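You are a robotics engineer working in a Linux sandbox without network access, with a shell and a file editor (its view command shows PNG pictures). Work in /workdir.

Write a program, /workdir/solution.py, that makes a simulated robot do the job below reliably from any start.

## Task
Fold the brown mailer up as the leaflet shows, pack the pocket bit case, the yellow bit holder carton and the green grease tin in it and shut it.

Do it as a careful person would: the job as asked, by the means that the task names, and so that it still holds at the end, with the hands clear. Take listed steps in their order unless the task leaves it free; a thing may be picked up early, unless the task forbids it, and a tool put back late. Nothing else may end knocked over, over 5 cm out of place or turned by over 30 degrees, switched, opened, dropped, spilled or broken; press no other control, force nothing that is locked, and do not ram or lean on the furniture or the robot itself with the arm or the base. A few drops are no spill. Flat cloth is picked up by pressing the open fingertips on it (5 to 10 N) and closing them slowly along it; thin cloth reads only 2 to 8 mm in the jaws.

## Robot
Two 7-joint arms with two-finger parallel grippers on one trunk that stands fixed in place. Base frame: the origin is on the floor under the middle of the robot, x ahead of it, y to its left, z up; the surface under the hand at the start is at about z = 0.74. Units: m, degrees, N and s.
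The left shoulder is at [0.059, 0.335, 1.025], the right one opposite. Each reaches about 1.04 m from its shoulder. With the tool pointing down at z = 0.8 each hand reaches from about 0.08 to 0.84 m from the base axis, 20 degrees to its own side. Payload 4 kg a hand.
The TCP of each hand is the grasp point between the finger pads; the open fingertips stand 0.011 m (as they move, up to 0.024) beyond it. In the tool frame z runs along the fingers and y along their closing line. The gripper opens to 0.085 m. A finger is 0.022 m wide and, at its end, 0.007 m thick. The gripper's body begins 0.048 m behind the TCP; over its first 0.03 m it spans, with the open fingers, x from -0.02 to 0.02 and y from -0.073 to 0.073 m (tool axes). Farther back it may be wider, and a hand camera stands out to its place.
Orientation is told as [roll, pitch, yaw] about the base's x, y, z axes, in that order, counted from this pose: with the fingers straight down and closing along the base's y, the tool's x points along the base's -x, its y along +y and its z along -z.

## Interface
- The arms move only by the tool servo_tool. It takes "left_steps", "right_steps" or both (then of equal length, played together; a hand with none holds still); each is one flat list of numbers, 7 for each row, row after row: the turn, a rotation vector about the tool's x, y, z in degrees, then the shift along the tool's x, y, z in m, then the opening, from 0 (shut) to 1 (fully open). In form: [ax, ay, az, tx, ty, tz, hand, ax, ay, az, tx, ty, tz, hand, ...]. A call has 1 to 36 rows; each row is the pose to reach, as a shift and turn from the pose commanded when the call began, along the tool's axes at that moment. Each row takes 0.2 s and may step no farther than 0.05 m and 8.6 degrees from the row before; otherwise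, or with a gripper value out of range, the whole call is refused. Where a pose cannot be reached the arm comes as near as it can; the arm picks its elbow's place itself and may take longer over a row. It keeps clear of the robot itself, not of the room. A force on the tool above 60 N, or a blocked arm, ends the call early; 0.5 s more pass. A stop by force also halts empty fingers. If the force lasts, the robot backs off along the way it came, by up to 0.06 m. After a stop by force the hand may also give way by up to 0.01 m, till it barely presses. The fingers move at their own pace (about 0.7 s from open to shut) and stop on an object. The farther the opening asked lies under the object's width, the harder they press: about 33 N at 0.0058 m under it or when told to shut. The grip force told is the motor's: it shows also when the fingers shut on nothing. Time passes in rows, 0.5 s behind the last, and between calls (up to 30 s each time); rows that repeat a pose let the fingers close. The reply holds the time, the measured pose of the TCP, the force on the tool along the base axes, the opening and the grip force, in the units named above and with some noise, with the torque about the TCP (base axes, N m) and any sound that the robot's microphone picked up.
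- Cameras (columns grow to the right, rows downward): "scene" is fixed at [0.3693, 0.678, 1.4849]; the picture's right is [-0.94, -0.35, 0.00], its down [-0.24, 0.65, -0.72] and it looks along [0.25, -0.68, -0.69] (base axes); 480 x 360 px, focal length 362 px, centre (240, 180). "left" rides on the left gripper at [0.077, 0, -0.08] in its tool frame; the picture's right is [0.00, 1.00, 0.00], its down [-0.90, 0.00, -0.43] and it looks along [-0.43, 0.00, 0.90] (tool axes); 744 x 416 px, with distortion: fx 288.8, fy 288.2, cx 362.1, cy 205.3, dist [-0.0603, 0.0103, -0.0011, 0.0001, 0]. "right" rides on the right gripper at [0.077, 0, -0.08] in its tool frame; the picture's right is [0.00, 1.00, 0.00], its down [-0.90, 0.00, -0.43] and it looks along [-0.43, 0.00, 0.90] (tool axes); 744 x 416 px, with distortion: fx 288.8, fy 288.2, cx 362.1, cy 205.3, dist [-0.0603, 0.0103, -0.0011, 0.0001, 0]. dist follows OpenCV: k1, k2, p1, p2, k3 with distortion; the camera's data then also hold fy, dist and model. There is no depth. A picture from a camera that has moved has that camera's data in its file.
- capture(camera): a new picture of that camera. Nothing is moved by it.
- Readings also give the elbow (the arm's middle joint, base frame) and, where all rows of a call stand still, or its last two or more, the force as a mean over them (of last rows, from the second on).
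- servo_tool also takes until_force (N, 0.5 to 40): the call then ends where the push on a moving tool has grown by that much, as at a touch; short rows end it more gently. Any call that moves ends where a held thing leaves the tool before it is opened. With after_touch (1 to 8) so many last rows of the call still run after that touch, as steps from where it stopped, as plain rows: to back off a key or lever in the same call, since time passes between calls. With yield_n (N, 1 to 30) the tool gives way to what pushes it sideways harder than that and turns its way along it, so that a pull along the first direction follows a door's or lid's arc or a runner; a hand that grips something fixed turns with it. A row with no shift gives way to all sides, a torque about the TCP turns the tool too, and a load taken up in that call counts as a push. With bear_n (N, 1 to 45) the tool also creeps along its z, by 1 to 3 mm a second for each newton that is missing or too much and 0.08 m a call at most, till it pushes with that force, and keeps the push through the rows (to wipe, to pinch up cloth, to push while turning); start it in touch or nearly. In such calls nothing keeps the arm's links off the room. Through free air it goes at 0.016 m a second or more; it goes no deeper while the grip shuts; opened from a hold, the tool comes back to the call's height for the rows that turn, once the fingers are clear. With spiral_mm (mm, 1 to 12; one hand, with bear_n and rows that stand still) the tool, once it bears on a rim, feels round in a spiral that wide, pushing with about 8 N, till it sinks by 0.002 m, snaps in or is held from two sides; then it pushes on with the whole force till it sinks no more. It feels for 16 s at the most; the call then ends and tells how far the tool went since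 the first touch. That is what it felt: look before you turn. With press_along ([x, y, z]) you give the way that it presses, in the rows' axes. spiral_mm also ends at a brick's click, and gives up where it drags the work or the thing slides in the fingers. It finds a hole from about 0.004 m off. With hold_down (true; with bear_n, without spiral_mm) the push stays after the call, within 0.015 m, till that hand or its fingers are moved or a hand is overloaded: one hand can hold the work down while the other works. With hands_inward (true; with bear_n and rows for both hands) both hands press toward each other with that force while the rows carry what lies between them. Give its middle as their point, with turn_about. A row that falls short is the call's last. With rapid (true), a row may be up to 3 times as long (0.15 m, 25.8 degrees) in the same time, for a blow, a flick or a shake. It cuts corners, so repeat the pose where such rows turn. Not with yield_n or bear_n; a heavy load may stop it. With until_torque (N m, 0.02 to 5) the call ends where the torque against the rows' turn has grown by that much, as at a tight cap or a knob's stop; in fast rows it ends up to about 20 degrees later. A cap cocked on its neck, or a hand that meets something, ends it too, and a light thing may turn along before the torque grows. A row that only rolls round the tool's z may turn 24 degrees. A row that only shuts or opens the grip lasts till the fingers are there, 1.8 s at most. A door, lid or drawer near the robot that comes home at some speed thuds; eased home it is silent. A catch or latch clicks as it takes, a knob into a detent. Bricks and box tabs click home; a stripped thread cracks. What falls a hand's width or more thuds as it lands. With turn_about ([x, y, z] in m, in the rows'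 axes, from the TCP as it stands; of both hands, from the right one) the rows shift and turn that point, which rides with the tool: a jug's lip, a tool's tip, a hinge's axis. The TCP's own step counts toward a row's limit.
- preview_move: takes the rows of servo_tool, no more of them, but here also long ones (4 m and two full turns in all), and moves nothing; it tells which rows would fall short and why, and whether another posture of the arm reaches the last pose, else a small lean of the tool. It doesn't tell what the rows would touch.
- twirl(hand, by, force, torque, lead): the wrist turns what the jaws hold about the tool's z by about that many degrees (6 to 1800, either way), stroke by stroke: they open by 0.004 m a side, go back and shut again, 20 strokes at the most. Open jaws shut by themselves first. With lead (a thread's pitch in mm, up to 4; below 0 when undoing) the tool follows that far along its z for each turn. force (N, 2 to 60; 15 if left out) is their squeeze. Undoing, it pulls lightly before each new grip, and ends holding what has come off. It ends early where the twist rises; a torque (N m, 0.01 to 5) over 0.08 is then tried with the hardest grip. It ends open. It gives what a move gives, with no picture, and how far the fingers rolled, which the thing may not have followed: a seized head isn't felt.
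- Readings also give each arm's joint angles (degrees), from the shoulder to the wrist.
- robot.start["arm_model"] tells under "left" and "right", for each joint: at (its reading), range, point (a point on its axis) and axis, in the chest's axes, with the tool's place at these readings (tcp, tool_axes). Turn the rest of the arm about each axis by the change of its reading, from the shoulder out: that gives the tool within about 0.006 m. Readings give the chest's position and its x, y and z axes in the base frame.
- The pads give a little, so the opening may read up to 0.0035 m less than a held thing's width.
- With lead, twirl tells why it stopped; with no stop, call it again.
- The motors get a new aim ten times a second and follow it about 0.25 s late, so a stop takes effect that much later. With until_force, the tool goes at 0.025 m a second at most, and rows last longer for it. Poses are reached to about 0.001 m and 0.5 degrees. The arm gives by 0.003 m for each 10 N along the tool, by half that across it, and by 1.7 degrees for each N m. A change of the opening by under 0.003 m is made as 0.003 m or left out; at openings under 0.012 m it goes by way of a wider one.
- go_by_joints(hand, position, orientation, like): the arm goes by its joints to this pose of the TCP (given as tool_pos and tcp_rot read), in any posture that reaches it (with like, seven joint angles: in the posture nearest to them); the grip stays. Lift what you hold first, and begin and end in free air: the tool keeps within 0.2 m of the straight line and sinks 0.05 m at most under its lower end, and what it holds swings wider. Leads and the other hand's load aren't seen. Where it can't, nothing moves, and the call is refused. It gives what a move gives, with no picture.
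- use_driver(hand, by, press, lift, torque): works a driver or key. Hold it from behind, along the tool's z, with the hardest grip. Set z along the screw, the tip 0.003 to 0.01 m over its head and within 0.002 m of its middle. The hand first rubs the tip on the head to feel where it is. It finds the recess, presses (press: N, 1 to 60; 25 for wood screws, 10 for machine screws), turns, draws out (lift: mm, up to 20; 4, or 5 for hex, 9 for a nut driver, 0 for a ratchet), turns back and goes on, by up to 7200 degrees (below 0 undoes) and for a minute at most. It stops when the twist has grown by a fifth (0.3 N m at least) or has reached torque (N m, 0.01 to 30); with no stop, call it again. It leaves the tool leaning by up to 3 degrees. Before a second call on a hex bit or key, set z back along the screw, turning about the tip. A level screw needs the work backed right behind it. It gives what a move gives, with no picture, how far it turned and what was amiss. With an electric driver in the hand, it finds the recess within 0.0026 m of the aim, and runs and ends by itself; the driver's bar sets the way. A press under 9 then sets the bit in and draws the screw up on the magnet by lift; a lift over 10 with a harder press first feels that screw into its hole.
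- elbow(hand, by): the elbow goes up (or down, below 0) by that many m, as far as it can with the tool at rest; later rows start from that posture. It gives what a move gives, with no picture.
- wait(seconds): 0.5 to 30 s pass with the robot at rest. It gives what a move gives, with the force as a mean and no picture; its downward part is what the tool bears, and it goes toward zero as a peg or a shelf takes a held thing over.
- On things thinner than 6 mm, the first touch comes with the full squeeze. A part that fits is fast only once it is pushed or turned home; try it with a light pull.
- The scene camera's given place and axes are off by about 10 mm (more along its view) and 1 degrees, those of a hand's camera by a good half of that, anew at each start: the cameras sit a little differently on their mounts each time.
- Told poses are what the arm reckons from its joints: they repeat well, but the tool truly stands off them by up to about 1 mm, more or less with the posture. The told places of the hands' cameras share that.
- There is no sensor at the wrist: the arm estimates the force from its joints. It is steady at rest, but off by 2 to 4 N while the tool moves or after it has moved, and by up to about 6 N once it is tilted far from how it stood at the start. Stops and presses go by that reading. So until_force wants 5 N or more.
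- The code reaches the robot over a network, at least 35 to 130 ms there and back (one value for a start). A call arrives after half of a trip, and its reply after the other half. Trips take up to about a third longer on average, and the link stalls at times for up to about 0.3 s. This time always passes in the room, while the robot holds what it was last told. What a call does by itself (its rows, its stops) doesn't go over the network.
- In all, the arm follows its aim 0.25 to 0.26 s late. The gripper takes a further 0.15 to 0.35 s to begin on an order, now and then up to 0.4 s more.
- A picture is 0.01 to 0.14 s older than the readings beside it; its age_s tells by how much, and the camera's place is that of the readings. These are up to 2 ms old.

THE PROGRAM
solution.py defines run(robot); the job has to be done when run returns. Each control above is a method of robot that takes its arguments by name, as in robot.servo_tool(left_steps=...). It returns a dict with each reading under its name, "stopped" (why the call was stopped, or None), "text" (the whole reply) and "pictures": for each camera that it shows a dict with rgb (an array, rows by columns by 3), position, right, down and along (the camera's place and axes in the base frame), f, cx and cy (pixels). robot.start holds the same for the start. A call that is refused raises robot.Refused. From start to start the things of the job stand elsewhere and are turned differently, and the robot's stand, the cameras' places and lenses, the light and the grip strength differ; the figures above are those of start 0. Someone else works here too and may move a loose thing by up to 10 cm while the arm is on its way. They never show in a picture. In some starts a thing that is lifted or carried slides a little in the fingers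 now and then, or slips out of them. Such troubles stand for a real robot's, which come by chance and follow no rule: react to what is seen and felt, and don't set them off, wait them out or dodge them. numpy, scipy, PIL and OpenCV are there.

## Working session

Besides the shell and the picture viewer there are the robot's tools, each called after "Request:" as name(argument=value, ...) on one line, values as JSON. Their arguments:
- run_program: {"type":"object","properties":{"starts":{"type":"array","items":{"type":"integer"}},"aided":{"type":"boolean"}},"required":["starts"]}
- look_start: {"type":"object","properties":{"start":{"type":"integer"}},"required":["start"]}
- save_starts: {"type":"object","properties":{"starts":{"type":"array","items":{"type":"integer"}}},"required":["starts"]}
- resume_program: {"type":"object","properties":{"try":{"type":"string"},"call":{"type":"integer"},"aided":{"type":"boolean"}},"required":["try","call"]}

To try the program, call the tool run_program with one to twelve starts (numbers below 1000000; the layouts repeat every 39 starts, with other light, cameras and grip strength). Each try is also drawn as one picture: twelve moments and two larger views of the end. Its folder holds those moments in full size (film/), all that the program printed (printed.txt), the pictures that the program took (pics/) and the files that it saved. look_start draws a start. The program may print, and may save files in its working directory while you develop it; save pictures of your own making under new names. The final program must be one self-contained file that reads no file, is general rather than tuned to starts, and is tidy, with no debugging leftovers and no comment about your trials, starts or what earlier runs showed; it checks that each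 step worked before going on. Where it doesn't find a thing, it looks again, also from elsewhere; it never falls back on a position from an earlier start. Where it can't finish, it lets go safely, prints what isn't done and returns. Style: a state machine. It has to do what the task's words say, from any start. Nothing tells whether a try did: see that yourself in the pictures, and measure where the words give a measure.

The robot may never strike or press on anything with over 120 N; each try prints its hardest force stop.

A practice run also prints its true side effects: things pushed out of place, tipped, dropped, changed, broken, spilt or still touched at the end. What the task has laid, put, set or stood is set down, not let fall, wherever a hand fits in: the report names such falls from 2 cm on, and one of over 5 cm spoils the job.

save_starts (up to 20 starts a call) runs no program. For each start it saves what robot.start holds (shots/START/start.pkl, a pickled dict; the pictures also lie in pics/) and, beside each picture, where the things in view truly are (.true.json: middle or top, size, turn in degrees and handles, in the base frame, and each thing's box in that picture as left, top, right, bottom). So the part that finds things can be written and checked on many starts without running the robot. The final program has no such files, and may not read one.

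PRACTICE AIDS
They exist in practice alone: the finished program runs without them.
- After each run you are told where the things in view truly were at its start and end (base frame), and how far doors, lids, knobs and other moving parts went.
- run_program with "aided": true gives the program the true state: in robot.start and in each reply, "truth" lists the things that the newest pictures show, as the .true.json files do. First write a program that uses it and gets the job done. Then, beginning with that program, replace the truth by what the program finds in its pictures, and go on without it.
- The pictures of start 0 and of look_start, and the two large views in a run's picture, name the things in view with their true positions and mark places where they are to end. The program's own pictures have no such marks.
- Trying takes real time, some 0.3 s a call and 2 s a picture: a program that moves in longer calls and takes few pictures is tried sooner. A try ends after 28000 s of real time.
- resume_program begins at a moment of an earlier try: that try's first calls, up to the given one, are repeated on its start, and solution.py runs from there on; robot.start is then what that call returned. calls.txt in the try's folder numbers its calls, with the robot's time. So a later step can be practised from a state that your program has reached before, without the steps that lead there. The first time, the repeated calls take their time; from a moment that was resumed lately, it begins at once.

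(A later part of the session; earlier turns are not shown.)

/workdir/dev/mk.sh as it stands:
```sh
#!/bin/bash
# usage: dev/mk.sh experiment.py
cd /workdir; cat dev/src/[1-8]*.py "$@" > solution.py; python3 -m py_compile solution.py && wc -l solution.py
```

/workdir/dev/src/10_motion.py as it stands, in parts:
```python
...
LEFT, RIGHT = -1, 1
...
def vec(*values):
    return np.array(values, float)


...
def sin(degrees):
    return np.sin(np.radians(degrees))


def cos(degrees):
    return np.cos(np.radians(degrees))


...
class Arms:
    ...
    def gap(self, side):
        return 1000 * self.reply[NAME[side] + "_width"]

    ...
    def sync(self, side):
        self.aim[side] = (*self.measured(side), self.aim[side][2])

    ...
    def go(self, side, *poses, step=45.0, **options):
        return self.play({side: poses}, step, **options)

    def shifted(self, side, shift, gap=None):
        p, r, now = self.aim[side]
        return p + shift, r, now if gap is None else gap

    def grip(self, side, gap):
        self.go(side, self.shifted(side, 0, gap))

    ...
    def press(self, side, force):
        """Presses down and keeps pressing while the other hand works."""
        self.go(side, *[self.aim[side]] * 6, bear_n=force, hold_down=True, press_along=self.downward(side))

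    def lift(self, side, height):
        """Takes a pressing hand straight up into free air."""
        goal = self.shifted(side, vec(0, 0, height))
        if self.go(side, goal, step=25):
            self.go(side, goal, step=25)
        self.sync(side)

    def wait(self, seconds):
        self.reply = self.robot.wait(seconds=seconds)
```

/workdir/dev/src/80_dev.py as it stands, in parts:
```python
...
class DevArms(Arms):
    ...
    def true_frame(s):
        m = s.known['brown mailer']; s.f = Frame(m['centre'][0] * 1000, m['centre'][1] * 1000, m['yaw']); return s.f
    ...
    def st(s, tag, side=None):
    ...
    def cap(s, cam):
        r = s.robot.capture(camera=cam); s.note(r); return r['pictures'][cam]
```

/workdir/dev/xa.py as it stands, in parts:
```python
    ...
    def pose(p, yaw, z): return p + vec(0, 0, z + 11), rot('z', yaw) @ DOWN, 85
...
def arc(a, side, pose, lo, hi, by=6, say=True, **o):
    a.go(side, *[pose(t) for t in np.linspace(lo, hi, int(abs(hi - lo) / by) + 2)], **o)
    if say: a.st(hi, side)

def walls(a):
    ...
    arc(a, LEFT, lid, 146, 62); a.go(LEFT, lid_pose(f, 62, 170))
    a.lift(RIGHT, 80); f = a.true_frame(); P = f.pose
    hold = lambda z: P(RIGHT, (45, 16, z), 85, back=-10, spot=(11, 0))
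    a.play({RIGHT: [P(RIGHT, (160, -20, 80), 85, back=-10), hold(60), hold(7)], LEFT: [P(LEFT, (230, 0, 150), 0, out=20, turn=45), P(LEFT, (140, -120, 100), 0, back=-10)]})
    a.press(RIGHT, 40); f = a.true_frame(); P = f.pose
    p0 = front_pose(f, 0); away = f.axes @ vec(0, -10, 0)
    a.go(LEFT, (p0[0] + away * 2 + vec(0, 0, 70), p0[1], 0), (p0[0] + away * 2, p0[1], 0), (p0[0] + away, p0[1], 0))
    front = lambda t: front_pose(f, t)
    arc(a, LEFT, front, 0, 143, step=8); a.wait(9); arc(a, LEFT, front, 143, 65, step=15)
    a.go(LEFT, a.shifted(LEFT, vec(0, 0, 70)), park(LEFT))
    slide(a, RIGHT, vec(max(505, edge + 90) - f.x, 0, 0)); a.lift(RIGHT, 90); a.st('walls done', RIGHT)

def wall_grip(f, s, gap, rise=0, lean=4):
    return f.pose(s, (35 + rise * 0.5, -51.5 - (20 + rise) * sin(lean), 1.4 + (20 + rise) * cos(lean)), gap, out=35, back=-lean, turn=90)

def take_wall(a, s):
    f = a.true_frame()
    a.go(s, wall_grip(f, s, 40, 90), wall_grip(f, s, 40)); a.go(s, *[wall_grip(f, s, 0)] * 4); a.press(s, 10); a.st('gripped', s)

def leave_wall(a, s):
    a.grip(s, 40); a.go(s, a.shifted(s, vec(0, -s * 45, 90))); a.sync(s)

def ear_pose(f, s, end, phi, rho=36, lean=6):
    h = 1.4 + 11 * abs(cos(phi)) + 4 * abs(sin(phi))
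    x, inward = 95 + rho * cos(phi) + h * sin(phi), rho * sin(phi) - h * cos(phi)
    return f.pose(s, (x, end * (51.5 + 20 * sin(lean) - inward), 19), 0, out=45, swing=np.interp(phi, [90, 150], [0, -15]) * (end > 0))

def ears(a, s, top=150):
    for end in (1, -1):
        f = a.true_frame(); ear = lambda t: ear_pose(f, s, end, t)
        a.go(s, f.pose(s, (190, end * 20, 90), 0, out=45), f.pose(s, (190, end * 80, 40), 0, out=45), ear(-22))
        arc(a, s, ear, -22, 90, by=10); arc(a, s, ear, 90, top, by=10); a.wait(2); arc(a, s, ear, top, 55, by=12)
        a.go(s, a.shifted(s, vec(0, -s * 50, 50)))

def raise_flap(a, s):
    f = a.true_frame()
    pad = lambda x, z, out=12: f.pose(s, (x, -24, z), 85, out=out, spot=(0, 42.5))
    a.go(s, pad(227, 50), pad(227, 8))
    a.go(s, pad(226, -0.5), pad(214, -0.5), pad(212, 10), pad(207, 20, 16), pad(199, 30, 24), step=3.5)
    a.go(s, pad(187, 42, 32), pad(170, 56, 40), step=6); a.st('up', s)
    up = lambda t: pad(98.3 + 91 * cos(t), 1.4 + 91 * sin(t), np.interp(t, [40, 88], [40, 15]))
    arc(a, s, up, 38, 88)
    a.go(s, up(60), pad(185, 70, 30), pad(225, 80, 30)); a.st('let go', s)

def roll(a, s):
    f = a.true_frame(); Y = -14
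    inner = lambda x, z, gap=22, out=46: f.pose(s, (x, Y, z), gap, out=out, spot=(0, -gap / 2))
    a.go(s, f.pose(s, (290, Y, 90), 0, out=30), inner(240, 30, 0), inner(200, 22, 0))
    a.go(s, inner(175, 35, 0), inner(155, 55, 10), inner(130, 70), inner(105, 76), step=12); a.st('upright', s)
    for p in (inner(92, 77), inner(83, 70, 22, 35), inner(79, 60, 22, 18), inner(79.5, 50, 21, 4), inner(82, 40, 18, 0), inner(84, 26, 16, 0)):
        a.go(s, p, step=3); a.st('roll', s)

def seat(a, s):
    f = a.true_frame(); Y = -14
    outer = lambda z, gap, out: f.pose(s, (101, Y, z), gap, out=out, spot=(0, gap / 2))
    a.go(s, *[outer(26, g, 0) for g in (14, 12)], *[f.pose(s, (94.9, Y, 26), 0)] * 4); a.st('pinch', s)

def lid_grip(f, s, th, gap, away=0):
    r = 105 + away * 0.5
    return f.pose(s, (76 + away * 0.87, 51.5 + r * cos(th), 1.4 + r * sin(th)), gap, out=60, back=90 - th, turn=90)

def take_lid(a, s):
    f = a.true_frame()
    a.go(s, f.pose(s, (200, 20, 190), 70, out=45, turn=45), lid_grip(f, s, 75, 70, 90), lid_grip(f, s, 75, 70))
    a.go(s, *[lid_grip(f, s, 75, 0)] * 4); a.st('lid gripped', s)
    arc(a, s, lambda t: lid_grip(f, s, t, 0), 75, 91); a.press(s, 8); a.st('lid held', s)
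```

Request:
resume_program(try="027_start22", call=99, aided=true)

```text
start 22: the program ran to its end; ended at 259 s after 12 calls; force stops 0; side effects: mailer lid is still touched; mailer left dust is still touched; picture: runs/028_start22/film.png
truly, at the start (base frame, m): brown mailer middle [0.541, -0.007, 0.741], turned -106.0 degrees; pocket bit case middle [0.654, 0.299, 0.748], turned 17.0 degrees; brown mailer inside top [0.545, -0.008, 0.743], turned -106.0 degrees; yellow bit holder carton middle [0.497, -0.328, 0.748], turned -71.0 degrees; green grease tin middle [0.611, -0.317, 0.748], turned -60.0 degrees; brown mailer left front ear middle [0.497, 0.127, 0.741], turned to -0.0 degrees (shut 90.0, open 0.0); brown mailer left outer wall middle [0.576, 0.115, 0.741], turned to -0.0 degrees (shut 90.0, open 0.0); brown mailer left wall top middle [0.585, 0.146, 0.741], turned to -0.0 degrees (shut 90.0, open 0.0); brown mailer left inner wall middle [0.593, 0.177, 0.741], turned to -0.0 degrees (shut 90.0, open 0.0); brown mailer left back ear middle [0.649, 0.084, 0.741], turned to 0.0 degrees (shut 90.0, open 0.0); brown mailer front wall middle [0.464, 0.015, 0.741], turned to 0.0 degrees (shut 90.0, open 0.0); brown mailer back wall middle [0.619, -0.029, 0.741], turned to -0.0 degrees (shut 90.0, open 0.0); brown mailer left lid wing middle [0.724, 0.053, 0.741], turned to 0.0 degrees (shut 90.0, open 0.0); brown mailer right inner wall middle [0.489, -0.191, 0.741], turned to -0.0 degrees (shut 90.0, open 0.0); brown mailer right wall top middle [0.497, -0.161, 0.741], turned to -0.0 degrees (shut 90.0, open 0.0); brown mailer lid middle [0.694, -0.051, 0.741], turned to -0.0 degrees (shut 90.0, open 0.0)
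truly, at the end (base frame, m): brown mailer middle [0.501, 0.005, 0.742], turned -92.0 degrees; pocket bit case middle [0.654, 0.299, 0.748], turned 17.0 degrees; brown mailer inside top [0.505, 0.005, 0.743], turned -92.0 degrees; yellow bit holder carton middle [0.497, -0.328, 0.748], turned -71.0 degrees; green grease tin middle [0.611, -0.317, 0.748], turned -60.0 degrees; brown mailer left lid wing middle [0.556, 0.112, 0.85], turned to 0.0 degrees (shut 90.0, open 0.0); brown mailer right inner wall middle [0.497, -0.104, 0.807], turned to 64.5 degrees (shut 90.0, open 0.0); brown mailer right lid wing middle [0.548, -0.105, 0.85], turned to 0.0 degrees (shut 90.0, open 0.0); brown mailer right wall top middle [0.496, -0.129, 0.79], turned to 36.2 degrees (shut 90.0, open 0.0); brown mailer right front ear middle [0.463, -0.091, 0.772], turned to 83.0 degrees (shut 90.0, open 0.0); brown mailer left back ear middle [0.534, 0.104, 0.769], turned to 76.4 degrees (shut 90.0, open 0.0); brown mailer lid middle [0.552, 0.004, 0.849], turned to 1.8 degrees (shut 90.0, open 0.0); brown mailer right outer wall middle [0.496, -0.111, 0.764], turned to 51.3 degrees (shut 90.0, open 0.0); brown mailer right back ear middle [0.526, -0.092, 0.769], turned to 85.8 degrees (shut 90.0, open 0.0); brown mailer tuck flap middle [0.55, 0.004, 0.925], turned to 1.2 degrees (shut 90.0, open 0.0); brown mailer left front ear middle [0.469, 0.11, 0.772], turned to 68.0 degrees (shut 90.0, open 0.0)
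truly, parts that move: brown mailer left front ear turns from 90 (shut) to 0 (open) degrees: -0 at the start, -0 to 77 on the way, 68 at the end; brown mailer left outer wall turns from 90 (shut) to 0 (open) degrees: -0 at the start, -0 to 0.6 on the way, 0 at the end; brown mailer left wall top turns from 90 (shut) to 0 (open) degrees: -0 at the start, -0.4 to 13.8 on the way, -0.4 at the end; brown mailer left inner wall turns from 90 (shut) to 0 (open) degrees: -0 at the start, -0 to 67.7 on the way, 31.4 at the end; brown mailer left back ear turns from 90 (shut) to 0 (open) degrees: 0 at the start, 0 to 76.4 on the way, 76.4 at the end; brown mailer front wall turns from 90 (shut) to 0 (open) degrees: 0 at the start, 0 to 86.2 on the way, 81 at the end; brown mailer back wall turns from 90 (shut) to 0 (open) degrees: -0 at the start, -0 to 89.5 on the way, 89.5 at the end; brown mailer left lid wing turns from 90 (shut) to 0 (open) degrees: 0 at the start, -0.8 to 0.3 on the way, 0 at the end
[0] upright t=243 r tip [113 -14 68] g22 F[5 2 2] m=[0 0 2] 0 0 | B~89 LID=2 lfe=68 lbe=76 rfe=87 rbe=89 ro=81 rt=4 ri=34
[1] roll t=245 r tip [ 99 -14 69] g22 F[5 1 1] m=[0 0 2] 0 0 | B~89 LID=2 lfe=68 lbe=76 rfe=90 rbe=90 ro=90 rt=4 ri=34
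[2] roll t=246 r tip [ 93 -14 65] g22 F[6 1 3] m=[ 0 -1 1] 0 0 | B~89 LID=2 lfe=68 lbe=76 rfe=90 rbe=90 ro=90 rt=16 ri=54
[3] roll t=248 r tip [ 89 -13 59] g22 F[1 0 3] m=[ 0 -1 1] 0 0 | F=80 B~89 LID=2 lfe~68 lbe=76 rfe=90 rbe=90 ro=90 rt=44 ri=55
[4] roll t=250 r tip [ 89 -14 52] g21 F[0 0 6] m=[0 0 1] 0 0 | F=80 B~89 LID=2 lfe~68 lbe=76 rfe=90 rbe=90 ro=90 rt=64 ri=64
[5] roll t=252 r tip [ 91 -13 43] g18 F[-0 0 6] m=[0 0 1] 0 0 | F=81 B=89 LID=2 lfe~68 lbe=76 rfe=90 rbe=90 ro=90 rt=67 ri=86
[6] roll t=254 r tip [ 92 -14 26] g16 F[6 0 4] m=[0 0 1] 0 0 | F=81 B=90 LID=2 lfe~68 lbe=76 rfe=89 rbe=89 ro=90 rt=62 ri=106
[7] pinch t=256 r tip [ 95 -14 26] g9 F[1 1 3] m=[ 0 -1 2] 0 0 | F=81 B=90 LID=2 lfe~68 lbe=76 rfe=90 rbe=90 ro=90 rt=62 ri=118
[8] rolled t=258 r tip [ 95 -15 97] g30 F[1 1 1] m=[1 0 2] 0 0 | F~81 B~90 LID=2 lfe=68 lbe=76 rfe=83 rbe=86 ro=51 rt=36 ri=64
```

```bash
cd /workdir; tail -13 runs/028_start22/calls.txt; cat > dev/x3.py <<'E'
def run(robot):
    a = DevArms(robot); s = RIGHT; f = a.true_frame()
    outer = lambda z, gap: f.pose(s, (100, -14, z), gap, spot=(0, gap / 2))
    a.go(s, outer(42, 13), step=3); a.st('a', s)
    for z, g in ((36, 10), (28, 10), (22, 7), (16, 7), (10, 7)):
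        a.go(s, outer(z, g), step=2); a.st(z, s); print(a.reply['right_width'], a.reply['right_finger_force'])
    a.grip(s, 30); a.go(s, a.shifted(s, vec(0, 0, 70))); a.st('rolled', s); a.cap('right')
E
dev/mk.sh dev/xa.py dev/x3.py
```

```text
99 235.9 s servo_tool
100 240.1 s servo_tool
101 243.4 s servo_tool
102 245.0 s servo_tool
103 246.4 s servo_tool
104 247.8 s servo_tool
105 249.7 s servo_tool
106 251.6 s servo_tool
107 253.8 s servo_tool
108 256.0 s servo_tool
109 257.4 s servo_tool
110 258.4 s servo_tool
111 258.5 s capture
304 solution.py
```

Request:
resume_program(try="028_start22", call=106, aided=true)

```text
start 22: the program ran to its end; ended at 263 s after 9 calls; force stops 0; side effects: mailer lid is still touched; mailer left dust is still touched; picture: runs/029_start22/film.png
truly, at the start (base frame, m): brown mailer middle [0.541, -0.007, 0.741], turned -106.0 degrees; pocket bit case middle [0.654, 0.299, 0.748], turned 17.0 degrees; brown mailer inside top [0.545, -0.008, 0.743], turned -106.0 degrees; yellow bit holder carton middle [0.497, -0.328, 0.748], turned -71.0 degrees; green grease tin middle [0.611, -0.317, 0.748], turned -60.0 degrees; brown mailer left front ear middle [0.497, 0.127, 0.741], turned to -0.0 degrees (shut 90.0, open 0.0); brown mailer left outer wall middle [0.576, 0.115, 0.741], turned to -0.0 degrees (shut 90.0, open 0.0); brown mailer left wall top middle [0.585, 0.146, 0.741], turned to -0.0 degrees (shut 90.0, open 0.0); brown mailer left inner wall middle [0.593, 0.177, 0.741], turned to -0.0 degrees (shut 90.0, open 0.0); brown mailer left back ear middle [0.649, 0.084, 0.741], turned to 0.0 degrees (shut 90.0, open 0.0); brown mailer front wall middle [0.464, 0.015, 0.741], turned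 to 0.0 degrees (shut 90.0, open 0.0); brown mailer back wall middle [0.619, -0.029, 0.741], turned to -0.0 degrees (shut 90.0, open 0.0); brown mailer left lid wing middle [0.724, 0.053, 0.741], turned to 0.0 degrees (shut 90.0, open 0.0); brown mailer right inner wall middle [0.489, -0.191, 0.741], turned to -0.0 degrees (shut 90.0, open 0.0); brown mailer right wall top middle [0.497, -0.161, 0.741], turned to -0.0 degrees (shut 90.0, open 0.0); brown mailer lid middle [0.694, -0.051, 0.741], turned to -0.0 degrees (shut 90.0, open 0.0)
truly, at the end (base frame, m): brown mailer middle [0.5, 0.005, 0.742], turned -92.0 degrees; pocket bit case middle [0.654, 0.299, 0.748], turned 17.0 degrees; brown mailer inside top [0.504, 0.005, 0.743], turned -92.0 degrees; yellow bit holder carton middle [0.497, -0.328, 0.748], turned -71.0 degrees; green grease tin middle [0.611, -0.317, 0.748], turned -60.0 degrees; brown mailer left lid wing middle [0.555, 0.111, 0.85], turned to -0.1 degrees (shut 90.0, open 0.0); brown mailer right inner wall middle [0.496, -0.104, 0.806], turned to 66.6 degrees (shut 90.0, open 0.0); brown mailer right lid wing middle [0.547, -0.105, 0.85], turned to 0.0 degrees (shut 90.0, open 0.0); brown mailer right wall top middle [0.495, -0.13, 0.791], turned to 36.6 degrees (shut 90.0, open 0.0); brown mailer right front ear middle [0.463, -0.092, 0.773], turned to 83.0 degrees (shut 90.0, open 0.0); brown mailer right outer wall middle [0.496, -0.112, 0.765], turned to 51.3 degrees (shut 90.0, open 0.0); brown mailer right back ear middle [0.526, -0.093, 0.77], turned to 85.8 degrees (shut 90.0, open 0.0); brown mailer left back ear middle [0.534, 0.104, 0.769], turned to 76.4 degrees (shut 90.0, open 0.0); brown mailer lid middle [0.551, 0.003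, 0.85], turned to 1.8 degrees (shut 90.0, open 0.0); brown mailer tuck flap middle [0.549, 0.003, 0.925], turned to 1.2 degrees (shut 90.0, open 0.0); brown mailer left front ear middle [0.469, 0.109, 0.772], turned to 68.0 degrees (shut 90.0, open 0.0)
truly, parts that move: brown mailer left front ear turns from 90 (shut) to 0 (open) degrees: -0 at the start, -0 to 68 on the way, 68 at the end; brown mailer left outer wall turns from 90 (shut) to 0 (open) degrees: -0 at the start, -0 to -0 on the way, -0 at the end; brown mailer left wall top turns from 90 (shut) to 0 (open) degrees: -0 at the start, -0 to -0 on the way, -0 at the end; brown mailer left inner wall turns from 90 (shut) to 0 (open) degrees: -0 at the start, -0 to -0 on the way, -0 at the end; brown mailer left back ear turns from 90 (shut) to 0 (open) degrees: 0 at the start, 0 to 76.4 on the way, 76.4 at the end; brown mailer front wall turns from 90 (shut) to 0 (open) degrees: 0 at the start, 0 to 80.9 on the way, 80.9 at the end; brown mailer back wall turns from 90 (shut) to 0 (open) degrees: -0 at the start, -0 to 89.5 on the way, 89.5 at the end; brown mailer left lid wing turns from 90 (shut) to 0 (open) degrees: 0 at the start, -0.1 to 0.3 on the way, -0.1 at the end
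[0] a t=253 r tip [ 93 -13 41] g13 F[-0 2 5] m=[ 0 -1 1] 0 0 | F=81 B~89 LID=2 lbe=76 rfe=90 rbe=90 ro=90 rt=66 ri=103
[1] 36 t=255 r tip [ 93 -14 34] g14 F[-1 2 3] m=[ 0 -1 1] 0 0 | F=81 B=89 LID=2 lbe=76 rfe=89 rbe=89 ro=89 rt=63 ri=106
0.0144 2.0
[2] 28 t=255 r tip [ 95 -15 32] g11 F[-1 3 3] m=[0 0 1] 0 0 | F=81 B~89 LID=2 lbe=76 rfe=90 rbe=90 ro=90 rt=64 ri=113
0.0109 1.2
[3] 22 t=257 r tip [ 95 -14 27] g9 F[-1 0 12] m=[0 0 1] 0 0 | F=81 B=90 LID=2 lbe=76 rfe=90 rbe=90 ro=90 rt=65 ri=115
0.0094 22.1
[4] 16 t=258 r tip [ 95 -14 27] g9 F[ 1 -2 24] m=[0 0 1] 0 0 | F=81 B=90 LID=2 lbe=76 rfe=90 rbe=90 ro=90 rt=65 ri=115
0.0094 22.6
[5] 10 t=260 r tip [ 95 -13 24] g9 F[ 3 -4 28] m=[0 0 1] 0 0 | F=81 B=90 LID=2 lbe=76 rfe=90 rbe=90 ro=90 rt=66 ri=114
0.0094 23.1
[6] rolled t=263 r tip [ 97 -14 81] g30 F[1 1 0] m=[ 1 -1 2] 0 0 | F~81 B~90 LID=2 lfe=68 lbe=76 rfe=83 rbe=86 ro=51 rt=37 ri=67
```

```bash
cd /workdir
python3 - <<'E'
s=open('dev/xa.py').read()
s=s.replace("arc(a, LEFT, front, 0, 143, step=8); a.wait(9); arc(a, LEFT, front, 143, 65, step=15)","arc(a, LEFT, front, 0, 167, step=8); a.wait(9); arc(a, LEFT, front, 167, 75, step=15)")
s=s.replace("""f.pose(s, (190, end * 80, 40), 0, out=45), ear(-22))
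        arc(a, s, ear, -22, 90, by=10); arc(a, s, ear, 90, top, by=10); a.wait(2); arc(a, s, ear, top, 55, by=12)""","""f.pose(s, (180, 80 if end > 0 else -105, 40), 0, out=45), ear(lo))
        arc(a, s, ear, lo, top, by=10); a.wait(2); arc(a, s, ear, top, 55, by=12, say=False)""")
s=s.replace("ear = lambda t: ear_pose(f, s, end, t)\n","ear = lambda t: ear_pose(f, s, end, t, lean=6 if end > 0 else 0); lo = -22 if end > 0 else -50\n")
s=s.replace("def wall_grip(f, s, gap, rise=0, lean=4)","def wall_grip(f, s, gap, rise=0, lean=1)")
i=s.index("    a.go(s, pad(187, 42, 32)"); j=s.index("def roll")
s=s[:i]+"""    a.go(s, pad(187, 42, 32), pad(180, 48, 36), step=6); a.st('up', s)
    a.go(s, pad(215, 45, 30), pad(235, 80, 30)); a.st('let go', s)

"""+s[j:]
s=s.replace("inner(240, 30, 0), inner(200, 22, 0))","inner(240, 30, 0), inner(235, 8, 0), inner(205, 8, 0))").replace("a.go(s, inner(175, 35, 0),","a.go(s, inner(185, 25, 0), inner(172, 40, 0),")
open('dev/xa.py','w').write(s)
E
cat > dev/x3.py <<'E'
def run(robot):
    a = DevArms(robot)
    aside = lambda s: a.go(s, a.f.pose(s, (220, -40, 170), 40, out=35, turn=45))
    walls(a); take_wall(a, RIGHT); ears(a, LEFT); aside(LEFT); leave_wall(a, RIGHT); aside(RIGHT); take_wall(a, LEFT); ears(a, RIGHT)
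    raise_flap(a, RIGHT); aside(RIGHT)
    leave_wall(a, LEFT); aside(LEFT); take_wall(a, RIGHT)
    raise_flap(a, LEFT); take_lid(a, LEFT)
    leave_wall(a, RIGHT); roll(a, RIGHT); seat(a, RIGHT); s = RIGHT
    a.grip(s, 30); a.go(s, a.shifted(s, vec(0, 0, 70))); a.st('rolled', s); a.cap('right')
E
dev/mk.sh dev/xa.py dev/x3.py
```

```text
304 solution.py
```

Request:
run_program(starts=[22], aided=true)

```text
start 22: the program ran to its end; ended at 250 s after 106 calls; force stops 0; side effects: mailer lid is still touched; mailer left dust is still touched; picture: runs/030_start22/film.png
truly, at the start (base frame, m): brown mailer middle [0.541, -0.007, 0.741], turned -106.0 degrees; pocket bit case middle [0.654, 0.299, 0.748], turned 17.0 degrees; brown mailer inside top [0.545, -0.008, 0.743], turned -106.0 degrees; yellow bit holder carton middle [0.497, -0.328, 0.748], turned -71.0 degrees; green grease tin middle [0.611, -0.317, 0.748], turned -60.0 degrees; brown mailer left front ear middle [0.497, 0.127, 0.741], turned to -0.0 degrees (shut 90.0, open 0.0); brown mailer left outer wall middle [0.576, 0.115, 0.741], turned to -0.0 degrees (shut 90.0, open 0.0); brown mailer left wall top middle [0.585, 0.146, 0.741], turned to -0.0 degrees (shut 90.0, open 0.0); brown mailer left inner wall middle [0.593, 0.177, 0.741], turned to -0.0 degrees (shut 90.0, open 0.0); brown mailer left back ear middle [0.649, 0.084, 0.741], turned to 0.0 degrees (shut 90.0, open 0.0); brown mailer front wall middle [0.464, 0.015, 0.741], turned to 0.0 degrees (shut 90.0, open 0.0); brown mailer back wall middle [0.619, -0.029, 0.741], turned to -0.0 degrees (shut 90.0, open 0.0); brown mailer left lid wing middle [0.724, 0.053, 0.741], turned to 0.0 degrees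 (shut 90.0, open 0.0); brown mailer right inner wall middle [0.489, -0.191, 0.741], turned to -0.0 degrees (shut 90.0, open 0.0); brown mailer right wall top middle [0.497, -0.161, 0.741], turned to -0.0 degrees (shut 90.0, open 0.0); brown mailer lid middle [0.694, -0.051, 0.741], turned to -0.0 degrees (shut 90.0, open 0.0)
truly, at the end (base frame, m): brown mailer middle [0.504, 0.005, 0.742], turned -92.0 degrees; pocket bit case middle [0.654, 0.299, 0.748], turned 17.0 degrees; brown mailer inside top [0.508, 0.004, 0.743], turned -92.0 degrees; yellow bit holder carton middle [0.497, -0.328, 0.748], turned -71.0 degrees; green grease tin middle [0.611, -0.317, 0.748], turned -60.0 degrees; brown mailer left lid wing middle [0.559, 0.111, 0.85], turned to -0.0 degrees (shut 90.0, open 0.0); brown mailer right wall top middle [0.501, -0.091, 0.8], turned to 78.0 degrees (shut 90.0, open 0.0); brown mailer right lid wing middle [0.552, -0.105, 0.85], turned to 0.0 degrees (shut 90.0, open 0.0); brown mailer right inner wall middle [0.501, -0.087, 0.773], turned to 101.2 degrees (shut 90.0, open 0.0); brown mailer right outer wall middle [0.501, -0.094, 0.771], turned to 89.6 degrees (shut 90.0, open 0.0); brown mailer left back ear middle [0.537, 0.104, 0.769], turned to 76.3 degrees (shut 90.0, open 0.0); brown mailer right front ear middle [0.471, -0.09, 0.77], turned to 89.4 degrees (shut 90.0, open 0.0); brown mailer lid middle [0.555, 0.003, 0.849], turned to 2.0 degrees (shut 90.0, open 0.0); brown mailer right back ear middle [0.53, -0.092, 0.769], turned to 89.5 degrees (shut 90.0, open 0.0); brown mailer tuck flap middle [0.553, 0.003, 0.925], turned to 1.3 degrees (shut 90.0, open 0.0); brown mailer left front ear middle [0.477, 0.102, 0.77], turned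 to 84.7 degrees (shut 90.0, open 0.0)
truly, parts that move: brown mailer left front ear turns from 90 (shut) to 0 (open) degrees: -0 at the start, -69.3 to 149.5 on the way, 84.7 at the end; brown mailer left outer wall turns from 90 (shut) to 0 (open) degrees: -0 at the start, -0 to 0.2 on the way, 0.1 at the end; brown mailer left wall top turns from 90 (shut) to 0 (open) degrees: -0 at the start, -0 to 13.9 on the way, 0.1 at the end; brown mailer left inner wall turns from 90 (shut) to 0 (open) degrees: -0 at the start, -0 to 60.3 on the way, 26.7 at the end; brown mailer left back ear turns from 90 (shut) to 0 (open) degrees: 0 at the start, -1.2 to 138.3 on the way, 76.3 at the end; brown mailer front wall turns from 90 (shut) to 0 (open) degrees: 0 at the start, -1.4 to 158.2 on the way, 88.3 at the end; brown mailer back wall turns from 90 (shut) to 0 (open) degrees: -0 at the start, -0.7 to 94 on the way, 89.2 at the end; brown mailer left lid wing turns from 90 (shut) to 0 (open) degrees: 0 at the start, -0.4 to 0.7 on the way, -0 at the end
88 B=72 lfe=150 lbe=76 rfe=-38
[13] gripped t=157 l tip [-35 -52 20] g3 F[-3 -1 11] m=[ 1 -1 2] 0 0 | F=89 B=72 lfe=85 lbe=76 rfe=-38
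[14] 150 t=164 r tip [71 23 18] g0 F[ 2 -0 1] m=[-0 1 2] 0 0 | F=89 B=74 lfe=85 lbe=76 rfe=-38 rbe=141
[15] 150 t=178 r tip [ 70 -22 18] g0 F[3 4 2] m=[-0 1 1] 0 0 | F=89 B=73 lfe=85 lbe=76 rfe=148 rbe=79
[16] up t=193 r tip [146 -25 72] g85 F[ 5 3 -0] m=[-2 1 1] 0 0 | F=89 B=73 lfe=85 lbe=76 rfe=84 rbe=79 ro=8 rt=9 ri=45
[17] let go t=194 r tip [198 -25 101] g85 F[ 2 1 -1] m=[-0 1 2] 0 0 | F=89 B=73 lfe=85 lbe=76 rfe=84 rbe=79 ri=24
[18] gripped t=206 r tip [ 34 -51 20] g3 F[4 1 9] m=[-1 1 2] 0 0 | F=89 B=73 lfe=85 lbe=76 rfe=84 rbe=79 ri=23
[19] up t=216 l tip [-147 -23  75] g87 F[-3 -0 1] m=[3 0 2] 0 0 | F=89 B=73 lfe=85 lbe=76 rfe=84 rbe=79 lt=9 li=60 ri~23
[20] let go t=218 l tip [-198 -24 101] g85 F[-2 0 -3] m=[0 0 2] 0 0 | F=89 B=73 lfe=85 lbe=76 rfe=84 rbe=79 li=27 ri~23
[21] lid gripped t=223 l tip [-75 79 103] g3 F[-0 -1 -3] m=[0 0 2] 0 0 | F=89 B=75 lfe=85 lbe=76 rfe=84 rbe=79 li~27 ri~23
[22] 91 t=225 l tip [-75 50 106] g3 F[ 1 -2 -1] m=[0 0 2] 0 0 | F=89 B=90 lfe=85 lbe=76 rfe=84 rbe=79 li~27 ri~23
[23] lid held t=227 l tip [-75 50 106] g3 F[ 1 -1 7] m=[0 0 1] 0 0 | F=89 B=90 LID=2 lfe=85 lbe=76 rfe=84 rbe=79 li~27 ri~23
[24] upright t=236 r tip [112 -14 69] g22 F[ 7 -1 4] m=[-1 -0 1] 0 0 | F~89 B~89 LID=3 lfe=85 lbe=76 rfe=88 rbe=88 li~27 ro=74 rt=11 ri=47
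[25] roll t=237 r tip [ 99 -14 70] g22 F[4 2 1] m=[-1 -0 1] 0 0 | F~89 B~89 LID=3 lfe=85 lbe=76 rfe=89 rbe=89 li~27 ro=85 rt=9 ri=43
[26] roll t=239 r tip [ 93 -14 65] g22 F[5 2 6] m=[-1 -0 1] 0 0 | F~89 B~89 LID=2 lfe=85 lbe=76 rfe=90 rbe=90 li~27 ro=90 rt=18 ri=51
[27] roll t=240 r tip [ 88 -14 59] g22 F[3 2 4] m=[-1 -0 1] 0 0 | F=88 B~89 LID=2 lfe~85 lbe=76 rfe=90 rbe=90 li~27 ro=90 rt=47 ri=52
[28] roll t=242 r tip [ 89 -14 51] g22 F[0 1 4] m=[-1 -0 1] 0 0 | F=88 B~89 LID=2 lfe~85 lbe=76 rfe=89 rbe=89 li~27 ro=90 rt=74 ri=51
[29] roll t=244 r tip [ 90 -13 42] g20 F[1 3 3] m=[-1 -0 1] 0 0 | F=88 B~89 LID=2 lfe~85 lbe=76 rfe=89 rbe=89 li~27 ro=89 rt=95 ri=52
[30] roll t=246 r tip [ 90 -14 28] g20 F[-1 1 4] m=[-1 -0 1] 0 0 | F=88 B=89 LID=2 lfe~85 lbe=76 rfe=89 rbe=89 li~27 ro=89 rt=94 ri=68
[31] pinch t=247 r tip [ 93 -14 28] g17 F[-1 1 7] m=[1 0 1] 0 0 | F=88 B=89 LID=2 lfe~85 lbe=76 rfe=89 rbe=89 li~27 ro=89 rt=84 ri=83
[32] rolled t=250 r tip [ 94 -14 97] g30 F[ 0 1 -0] m=[0 0 2] 0 0 | F~88 B~89 LID=2 lfe=85 lbe=76 rfe=89 rbe=90 li~27 ro=90 rt=78 ri=101
```

```bash
cd /workdir; cut -c1-170 runs/030_start22/printed.txt | head -16; grep -i sound runs/030_start22/printed.txt; tail -8 runs/030_start22/calls.txt
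```

```text
drag 3.0 11.0 -90.0
drag 0.0 2.0 -91.0
[0] seesaw t=20 r tip [  1 -102 -19] g85 F[1 2 3] m=[ 0 -5 12] 0 21 | 
[1] hold t=29 r tip [-10 -3  5] g85 F[ 7 -0 29] m=[ 2 -8 1] -1 0 | B=13 LID=9
[2] 102 t=32 l tip [-58 31 178] g0 F[-1 0 -4] m=[0 0 1] 0 0 | B=94 LID=10
[3] 32 t=36 l tip [-58 212 80] g0 F[-0 -1 -5] m=[0 0 1] 0 0 | B=42
[4] slid t=41 m=[-4 50 1] 1 0 | B=39
edge 80.0
[5] 146 t=52 l tip [-58 -87 115] g0 F[-1 -1 -1] m=[0 0 2] 0 0 | B~39 LID=12
[6] 62 t=66 l tip [-57 150 149] g0 F[-1 -2 -5] m=[0 0 2] 0 0 | B=79
[7] 167 t=87 l tip [-65 -21 20] g0 F[ -3 -12 25] m=[-1 2 1] -1 0 | F=149 B=78 lfe=-31 rfe=-31
[8] 75 t=102 l tip [-65 -75 39] g0 F[-1 -2 -1] m=[-1 2 1] -1 0 | F=94 B=78 lfe=-38 rfe=-38
[9] walls done t=108 r tip [42 49 93] g85 F[1 0 1] m=[-4 22 1] 0 0 | F=94 B=76 lfe~-38 rfe=-38
[10] gripped t=115 r tip [ 33 -51 21] g3 F[ 1 3 13] m=[-2 1 2] 1 0 | F=89 B=76 lfe=-38 rfe=-38
[11] 150 t=124 l tip [-69 24 19] g0 F[-1 -0 -2] m=[2 1 2] -1 0 | F=89 B=76 lfe=-38 lbe=138 rfe=-38
[12] 150 t=138 l tip [-69 -23 18] g0 F[ 1 1 -3] m=[-0 1 2] 1 0 | F=88 B=72 lfe=150 lbe=76 rfe=-38
99 240.4 s servo_tool
100 241.6 s servo_tool
101 243.5 s servo_tool
102 245.6 s servo_tool
103 247.4 s servo_tool
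104 249.1 s servo_tool
105 250.1 s servo_tool
106 250.2 s capture
```

View /workdir/runs/030_start22/film.png

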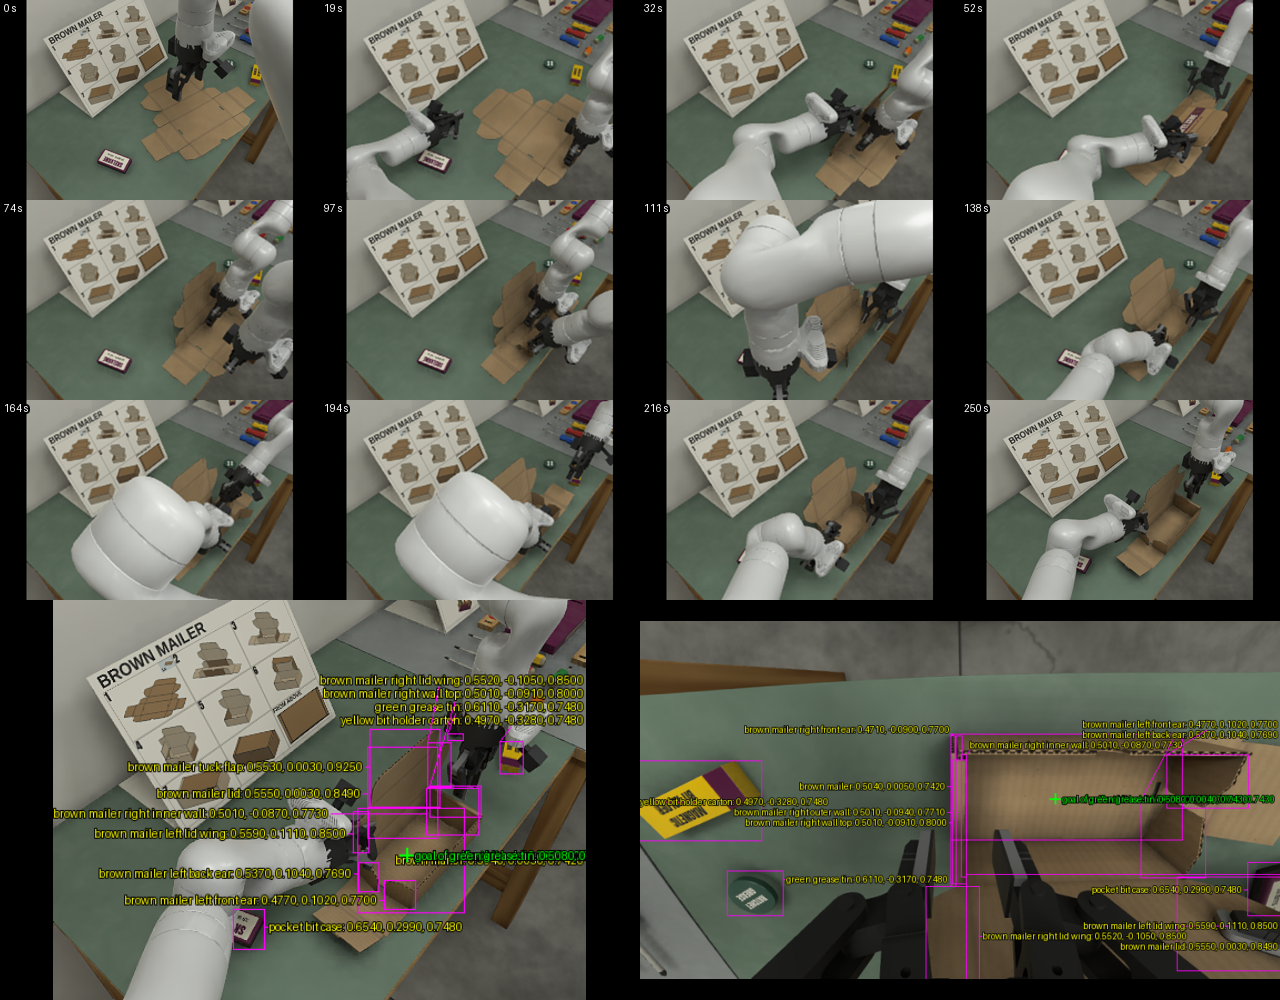

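```bash
cd /workdir
cat > dev/x3.py <<'E'
def run(robot):
    a = DevArms(robot); s = RIGHT; f = a.true_frame(); a.aim[s] = (*a.aim[s][:2], 0)
    for k in range(2):
        a.wait(0.5); a.st('wait', s); print(a.reply['right_finger_force'], [l for l in a.reply['text'].split('\n') if not l.startswith(('left_', 'right_', 'chest', 't:', 'truth', 'right j'))][:3])
    for z in (20, 14):
        a.go(s, f.pose(s, (94.9, -14, z), 0), step=2); a.st(z, s)
    a.grip(s, 30); a.st('open', s); a.go(s, f.pose(s, (94.9, -14, 75), 30), *[f.pose(s, (94.9, -14, 75), 0)] * 4, f.pose(s, (94.9, -14, 65), 0)); a.st('over', s)
    for F in (15, 30):
        a.press(s, F); a.st(F, s); a.lift(s, 12); a.st('off', s)
E
dev/mk.sh dev/xa.py dev/x3.py
```

```text
304 solution.py
```

Request:
resume_program(try="030_start22", call=103, aided=true)

```text
start 22: the program ran to its end; ended at 262 s after 10 calls; force stops 0; side effects: mailer lid is still touched; mailer left dust is still touched; mailer right roll is still touched; picture: runs/031_start22/film.png
truly, at the start (base frame, m): brown mailer middle [0.541, -0.007, 0.741], turned -106.0 degrees; pocket bit case middle [0.654, 0.299, 0.748], turned 17.0 degrees; brown mailer inside top [0.545, -0.008, 0.743], turned -106.0 degrees; yellow bit holder carton middle [0.497, -0.328, 0.748], turned -71.0 degrees; green grease tin middle [0.611, -0.317, 0.748], turned -60.0 degrees; brown mailer left front ear middle [0.497, 0.127, 0.741], turned to -0.0 degrees (shut 90.0, open 0.0); brown mailer left outer wall middle [0.576, 0.115, 0.741], turned to -0.0 degrees (shut 90.0, open 0.0); brown mailer left wall top middle [0.585, 0.146, 0.741], turned to -0.0 degrees (shut 90.0, open 0.0); brown mailer left inner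 wall middle [0.593, 0.177, 0.741], turned to -0.0 degrees (shut 90.0, open 0.0); brown mailer left back ear middle [0.649, 0.084, 0.741], turned to 0.0 degrees (shut 90.0, open 0.0); brown mailer front wall middle [0.464, 0.015, 0.741], turned to 0.0 degrees (shut 90.0, open 0.0); brown mailer back wall middle [0.619, -0.029, 0.741], turned to -0.0 degrees (shut 90.0, open 0.0); brown mailer left lid wing middle [0.724, 0.053, 0.741], turned to 0.0 degrees (shut 90.0, open 0.0); brown mailer right inner wall middle [0.489, -0.191, 0.741], turned to -0.0 degrees (shut 90.0, open 0.0); brown mailer right wall top middle [0.497, -0.161, 0.741], turned to -0.0 degrees (shut 90.0, open 0.0); brown mailer lid middle [0.694, -0.051, 0.741], turned to -0.0 degrees (shut 90.0, open 0.0)
truly, at the end (base frame, m): brown mailer middle [0.504, 0.004, 0.741], turned -92.0 degrees; pocket bit case middle [0.654, 0.299, 0.748], turned 17.0 degrees; brown mailer inside top [0.508, 0.004, 0.743], turned -92.0 degrees; yellow bit holder carton middle [0.497, -0.328, 0.748], turned -71.0 degrees; green grease tin middle [0.611, -0.317, 0.748], turned -60.0 degrees; brown mailer left lid wing middle [0.558, 0.111, 0.85], turned to -0.0 degrees (shut 90.0, open 0.0); brown mailer right wall top middle [0.501, -0.09, 0.799], turned to 94.0 degrees (shut 90.0, open 0.0); brown mailer right inner wall middle [0.501, -0.087, 0.771], turned to 85.2 degrees (shut 90.0, open 0.0); brown mailer right outer wall middle [0.501, -0.094, 0.771], turned to 90.1 degrees (shut 90.0, open 0.0); brown mailer right front ear middle [0.471, -0.09, 0.77], turned to 89.6 degrees (shut 90.0, open 0.0); brown mailer right back ear middle [0.53, -0.092, 0.769], turned to 89.6 degrees (shut 90.0, open 0.0);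 brown mailer right lid wing middle [0.551, -0.106, 0.85], turned to 0.0 degrees (shut 90.0, open 0.0); brown mailer left back ear middle [0.537, 0.103, 0.769], turned to 76.3 degrees (shut 90.0, open 0.0); brown mailer lid middle [0.555, 0.003, 0.849], turned to 1.6 degrees (shut 90.0, open 0.0); brown mailer front wall middle [0.452, 0.006, 0.77], turned to 88.6 degrees (shut 90.0, open 0.0); brown mailer tuck flap middle [0.552, 0.003, 0.925], turned to 1.3 degrees (shut 90.0, open 0.0)
truly, parts that move: brown mailer left front ear turns from 90 (shut) to 0 (open) degrees: -0 at the start, -69.3 to 149.5 on the way, 84.7 at the end; brown mailer left outer wall turns from 90 (shut) to 0 (open) degrees: -0 at the start, -0 to 0.2 on the way, 0.1 at the end; brown mailer left wall top turns from 90 (shut) to 0 (open) degrees: -0 at the start, -0 to 13.9 on the way, 0.1 at the end; brown mailer left inner wall turns from 90 (shut) to 0 (open) degrees: -0 at the start, -0 to 60.3 on the way, 26.7 at the end; brown mailer left back ear turns from 90 (shut) to 0 (open) degrees: 0 at the start, -1.2 to 138.3 on the way, 76.3 at the end; brown mailer front wall turns from 90 (shut) to 0 (open) degrees: 0 at the start, -1.4 to 158.2 on the way, 88.6 at the end; brown mailer back wall turns from 90 (shut) to 0 (open) degrees: -0 at the start, -0.7 to 94 on the way, 89.3 at the end; brown mailer left lid wing turns from 90 (shut) to 0 (open) degrees: 0 at the start, -0.4 to 0.7 on the way, -0 at the end
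[0] wait t=248 r tip [ 93 -13 28] g14 F[0 0 8] m=[0 0 1] 0 0 | F=88 B=89 LID=2 lbe=76 rfe=89 rbe=89 ro=89 rt=74 ri=98
30.8 []
[1] wait t=250 r tip [ 95 -13 28] g9 F[0 2 8] m=[0 0 1] 0 0 | F=88 B~89 LID=2 lbe=76 rfe=90 rbe=90 ro=90 rt=71 ri=109
31.0 []
[2] 20 t=251 r tip [ 95 -13 28] g9 F[-2 -1 20] m=[-1 -0 1] 0 0 | F=88 B~89 LID=2 lbe=76 rfe=90 rbe=90 ro=90 rt=72 ri=109
[3] 14 t=252 r tip [ 95 -13 28] g9 F[ 1 -3 32] m=[-1 -0 1] 0 0 | F=88 B~89 LID=2 lbe=76 rfe=90 rbe=90 ro=90 rt=74 ri=107
[4] open t=254 r tip [ 94 -13 28] g30 F[-0 2 1] m=[0 0 2] 0 0 | F=88 B=89 LID=2 lbe=76 rfe=90 rbe=90 ro=90 rt=75 ri=104
[5] over t=257 r tip [ 95 -14 63] g0 F[0 0 2] m=[0 0 2] 0 0 | F=88 B~89 LID=2 lbe=76 rfe=90 rbe=90 ro=90 rt=76 ri=103
   SOUND ['heard: click']
[6] 15 t=259 r tip [ 95 -14 60] g0 F[ 4 -1 15] m=[0 0 1] 0 0 | F=89 B~89 LID=2 lbe=76 rfe=90 rbe=90 ro=90 rt=89 ri=91
[7] off t=260 r tip [ 96 -15 65] g0 F[1 0 1] m=[0 0 2] 0 0 | F=89 B~89 LID=2 lbe=76 rfe=89 rbe=89 ro=90 rt=89 ri=91
[8] 30 t=261 r tip [ 95 -15 60] g0 F[ 6 -6 30] m=[0 0 1] 0 0 | F=89 B~89 LID=2 lbe=76 rfe=90 rbe=90 ro=90 rt=94 ri=85
[9] off t=262 r tip [ 95 -15 60] g0 F[ 1 -2 8] m=[0 0 1] 0 0 | F=89 B~89 LID=2 lbe=76 rfe=90 rbe=90 ro=90 rt=94 ri=85
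```

```bash
cd /workdir
python3 - <<'E'
s=open('dev/xa.py').read()
i=s.index("def roll"); j=s.index("def lid_grip")
s=s[:i]+'''def roll(a, s):
    f = a.true_frame(); Y = -14
    inner = lambda x, z, gap=22, out=46: f.pose(s, (x, Y, z), gap, out=out, spot=(0, -gap / 2))
    a.go(s, f.pose(s, (290, Y, 90), 0, out=30), inner(240, 30, 0), inner(235, 8, 0), inner(205, 8, 0))
    a.go(s, inner(185, 25, 0), inner(172, 40, 0), inner(155, 55, 10), inner(130, 70), inner(105, 76), step=10)
    a.go(s, inner(92, 77), inner(83, 70, 22, 35), inner(79, 60, 22, 18), inner(79.5, 50, 21, 4), inner(80, 42, 21, 0), step=3); a.st('roll', s)
    a.wait(2)
    mid = lambda z, gap: f.pose(s, (94.9, Y, z), gap)
    a.go(s, inner(80, 21, 21, 0), step=4); a.st('roll', s)
    a.go(s, *[inner(100.5 - g, 21, g, 0) for g in (19, 17, 15, 13)], *[mid(21, 0)] * 6); a.st('pinch', s)
    for k in range(5):
        if a.gap(s) < 10.5: break
        a.wait(0.5)
    a.st('pinch', s)
    a.grip(s, 30); a.go(s, mid(75, 30), *[mid(75, 0)] * 4, mid(64, 0)); a.st('over', s)
    a.press(s, 18); a.st('pressed', s); a.lift(s, 25)

def take_side(a, s):
    f = a.true_frame()
    g = lambda up, gap: f.pose(s, (94.9, -5 - up * sin(30), 30 + up * cos(30)), gap, back=-30)
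    a.go(s, g(70, 40), g(70, 40), g(0, 40)); a.go(s, *[g(0, 0)] * 4); a.press(s, 10); a.st('side held', s)

def leave_side(a, s):
    a.grip(s, 40); a.go(s, a.shifted(s, -80 * a.aim[s][1][:, 2])); a.sync(s)

def tuck(a, s, top=112):
    f = a.true_frame()
    g = lambda t, gap, away=0: f.pose(s, (52 + away, 53 - (27 + away * 0.17) * sin(t), 159.5 + (27 + away * 0.17) * cos(t)), gap, out=80, back=-t, turn=90)
    a.go(s, f.pose(s, (200, 20, 200), 50, out=45, turn=45), g(0, 50, 110), g(0, 50)); a.go(s, *[g(0, 0)] * 4); a.st('tuck held', s)
    arc(a, s, lambda t: g(t, 0), 0, top); a.wait(4); arc(a, s, lambda t: g(t, 0), top, 62, by=8)
    a.grip(s, 30); a.go(s, g(62, 30, 110), g(0, 0, 130)); a.st('tuck done', s)

def wing(a, s):
    f = a.true_frame()
    front = lambda x, y, gap: f.pose(s, (x, 52.5 + y, 113), gap, out=80, turn=90, spot=(0, gap / 2))
    def swing(t):
        h = np.interp(t, [0, 60, 110], [13, 7, 2])
        return front(87 + 35 * cos(t) + h * sin(t), -35 * sin(t) + h * cos(t), np.interp(t, [30, 80, 110, 145], [0, 45, 45, 34]))
    a.go(s, front(200, 30, 0), front(170, 30, 0), swing(-25))
    arc(a, s, swing, -25, 90, by=8); arc(a, s, swing, 90, 145, by=8)
    a.go(s, front(54, -12, 20), *[front(54, -1.4, 0)] * 5); a.st('wing pinch', s); a.wait(3); a.st('wing pinch', s)
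    a.go(s, front(54, -12, 20), swing(145), swing(145), *[swing(t) for t in (130, 115, 100, 85, 70)], front(190, -35, 45)); a.st('wing done', s)

def top_hold(a, s):
    f = a.true_frame()
    g = lambda z, turn=270: f.pose(s, (103.5 + (z - 62) * 0.6, 0, z), 70, out=22, turn=turn)
    a.go(s, g(230, 90), g(230, 180), g(230), g(63)); a.press(s, 25); a.st('top hold', s)

def lid_hand(f, s, lam, T=112, b=30, gap=None):
    back = np.interp(lam, [0, 20, 62, 90], [0, 0, -27, -15])
    corner = vec(52.5 - 99.8 * sin(lam), 59.7 + 99.8 * cos(lam))
    tip = corner + b * vec(-sin(lam + T), cos(lam + T)) + 1.4 * vec(cos(lam + T), sin(lam + T))
    n, along = vec(cos(lam), sin(lam)), vec(cos(back), -sin(back))
    span = (1.4 - (tip - corner) @ n) / (along @ n)
    return f.pose(s, (40, *tip), span, back=back, turn=90, spot=(0, span / 2))

def shut(a, s):
    f = a.true_frame()
    p = lid_hand(f, s, 0)
    over = lambda z: f.pose(s, (40, 23, z), 50, turn=90, spot=(0, 25))
    a.go(s, f.pose(s, (190, 10, 230), 50, out=30, turn=90), over(215), over(185)); a.go(s, over(150), lid_hand(f, s, 2), step=6); a.st('v', s)
    for lo, hi in ((2, 18), (18, 35), (35, 55), (55, 68)): arc(a, s, lambda t: lid_hand(f, s, t), lo, hi, by=2.5)
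    def push(lam, gap, back): return f.pose(s, (40, 52.5 - 72 * sin(lam) + 1.4 * cos(lam), 59.7 + 72 * cos(lam) + 1.4 * sin(lam)), gap, back=back, turn=90, spot=(0, -gap / 2))
    a.go(s, push(69, 55, -15), push(70, 55, 0)); a.st('let tuck go', s)
    arc(a, s, lambda t: push(t, 55, 0), 70, 88, by=2)
    a.press(s, 15); a.st('shut', s); a.lift(s, 60); a.st('free', s)

'''+s[j:]
open('dev/xa.py','w').write(s)
E
cat > dev/x3.py <<'E'
def run(robot):
    a = DevArms(robot)
    aside = lambda s: a.go(s, a.f.pose(s, (220, -40, 170), 40, out=35, turn=45))
    roll(a, RIGHT); take_side(a, RIGHT)
    a.grip(LEFT, 60); a.go(LEFT, lid_grip(a.f, LEFT, 90, 60, 120)); aside(LEFT); roll(a, LEFT)
    a.go(LEFT, a.shifted(LEFT, vec(-30, 0, 40))); take_side(a, LEFT); leave_side(a, RIGHT); aside(RIGHT)
    tuck(a, RIGHT); wing(a, RIGHT); a.cap('right'); a.cap('scene')
E
dev/mk.sh dev/xa.py dev/x3.py; sed -n 90,99p runs/030_start22/calls.txt
```

```text
356 solution.py
90 223.4 s servo_tool
91 224.8 s servo_tool
92 226.6 s servo_tool
93 228.0 s servo_tool
94 229.2 s servo_tool
95 232.8 s servo_tool
96 235.8 s servo_tool
97 237.4 s servo_tool
98 238.8 s servo_tool
99 240.4 s servo_tool
```

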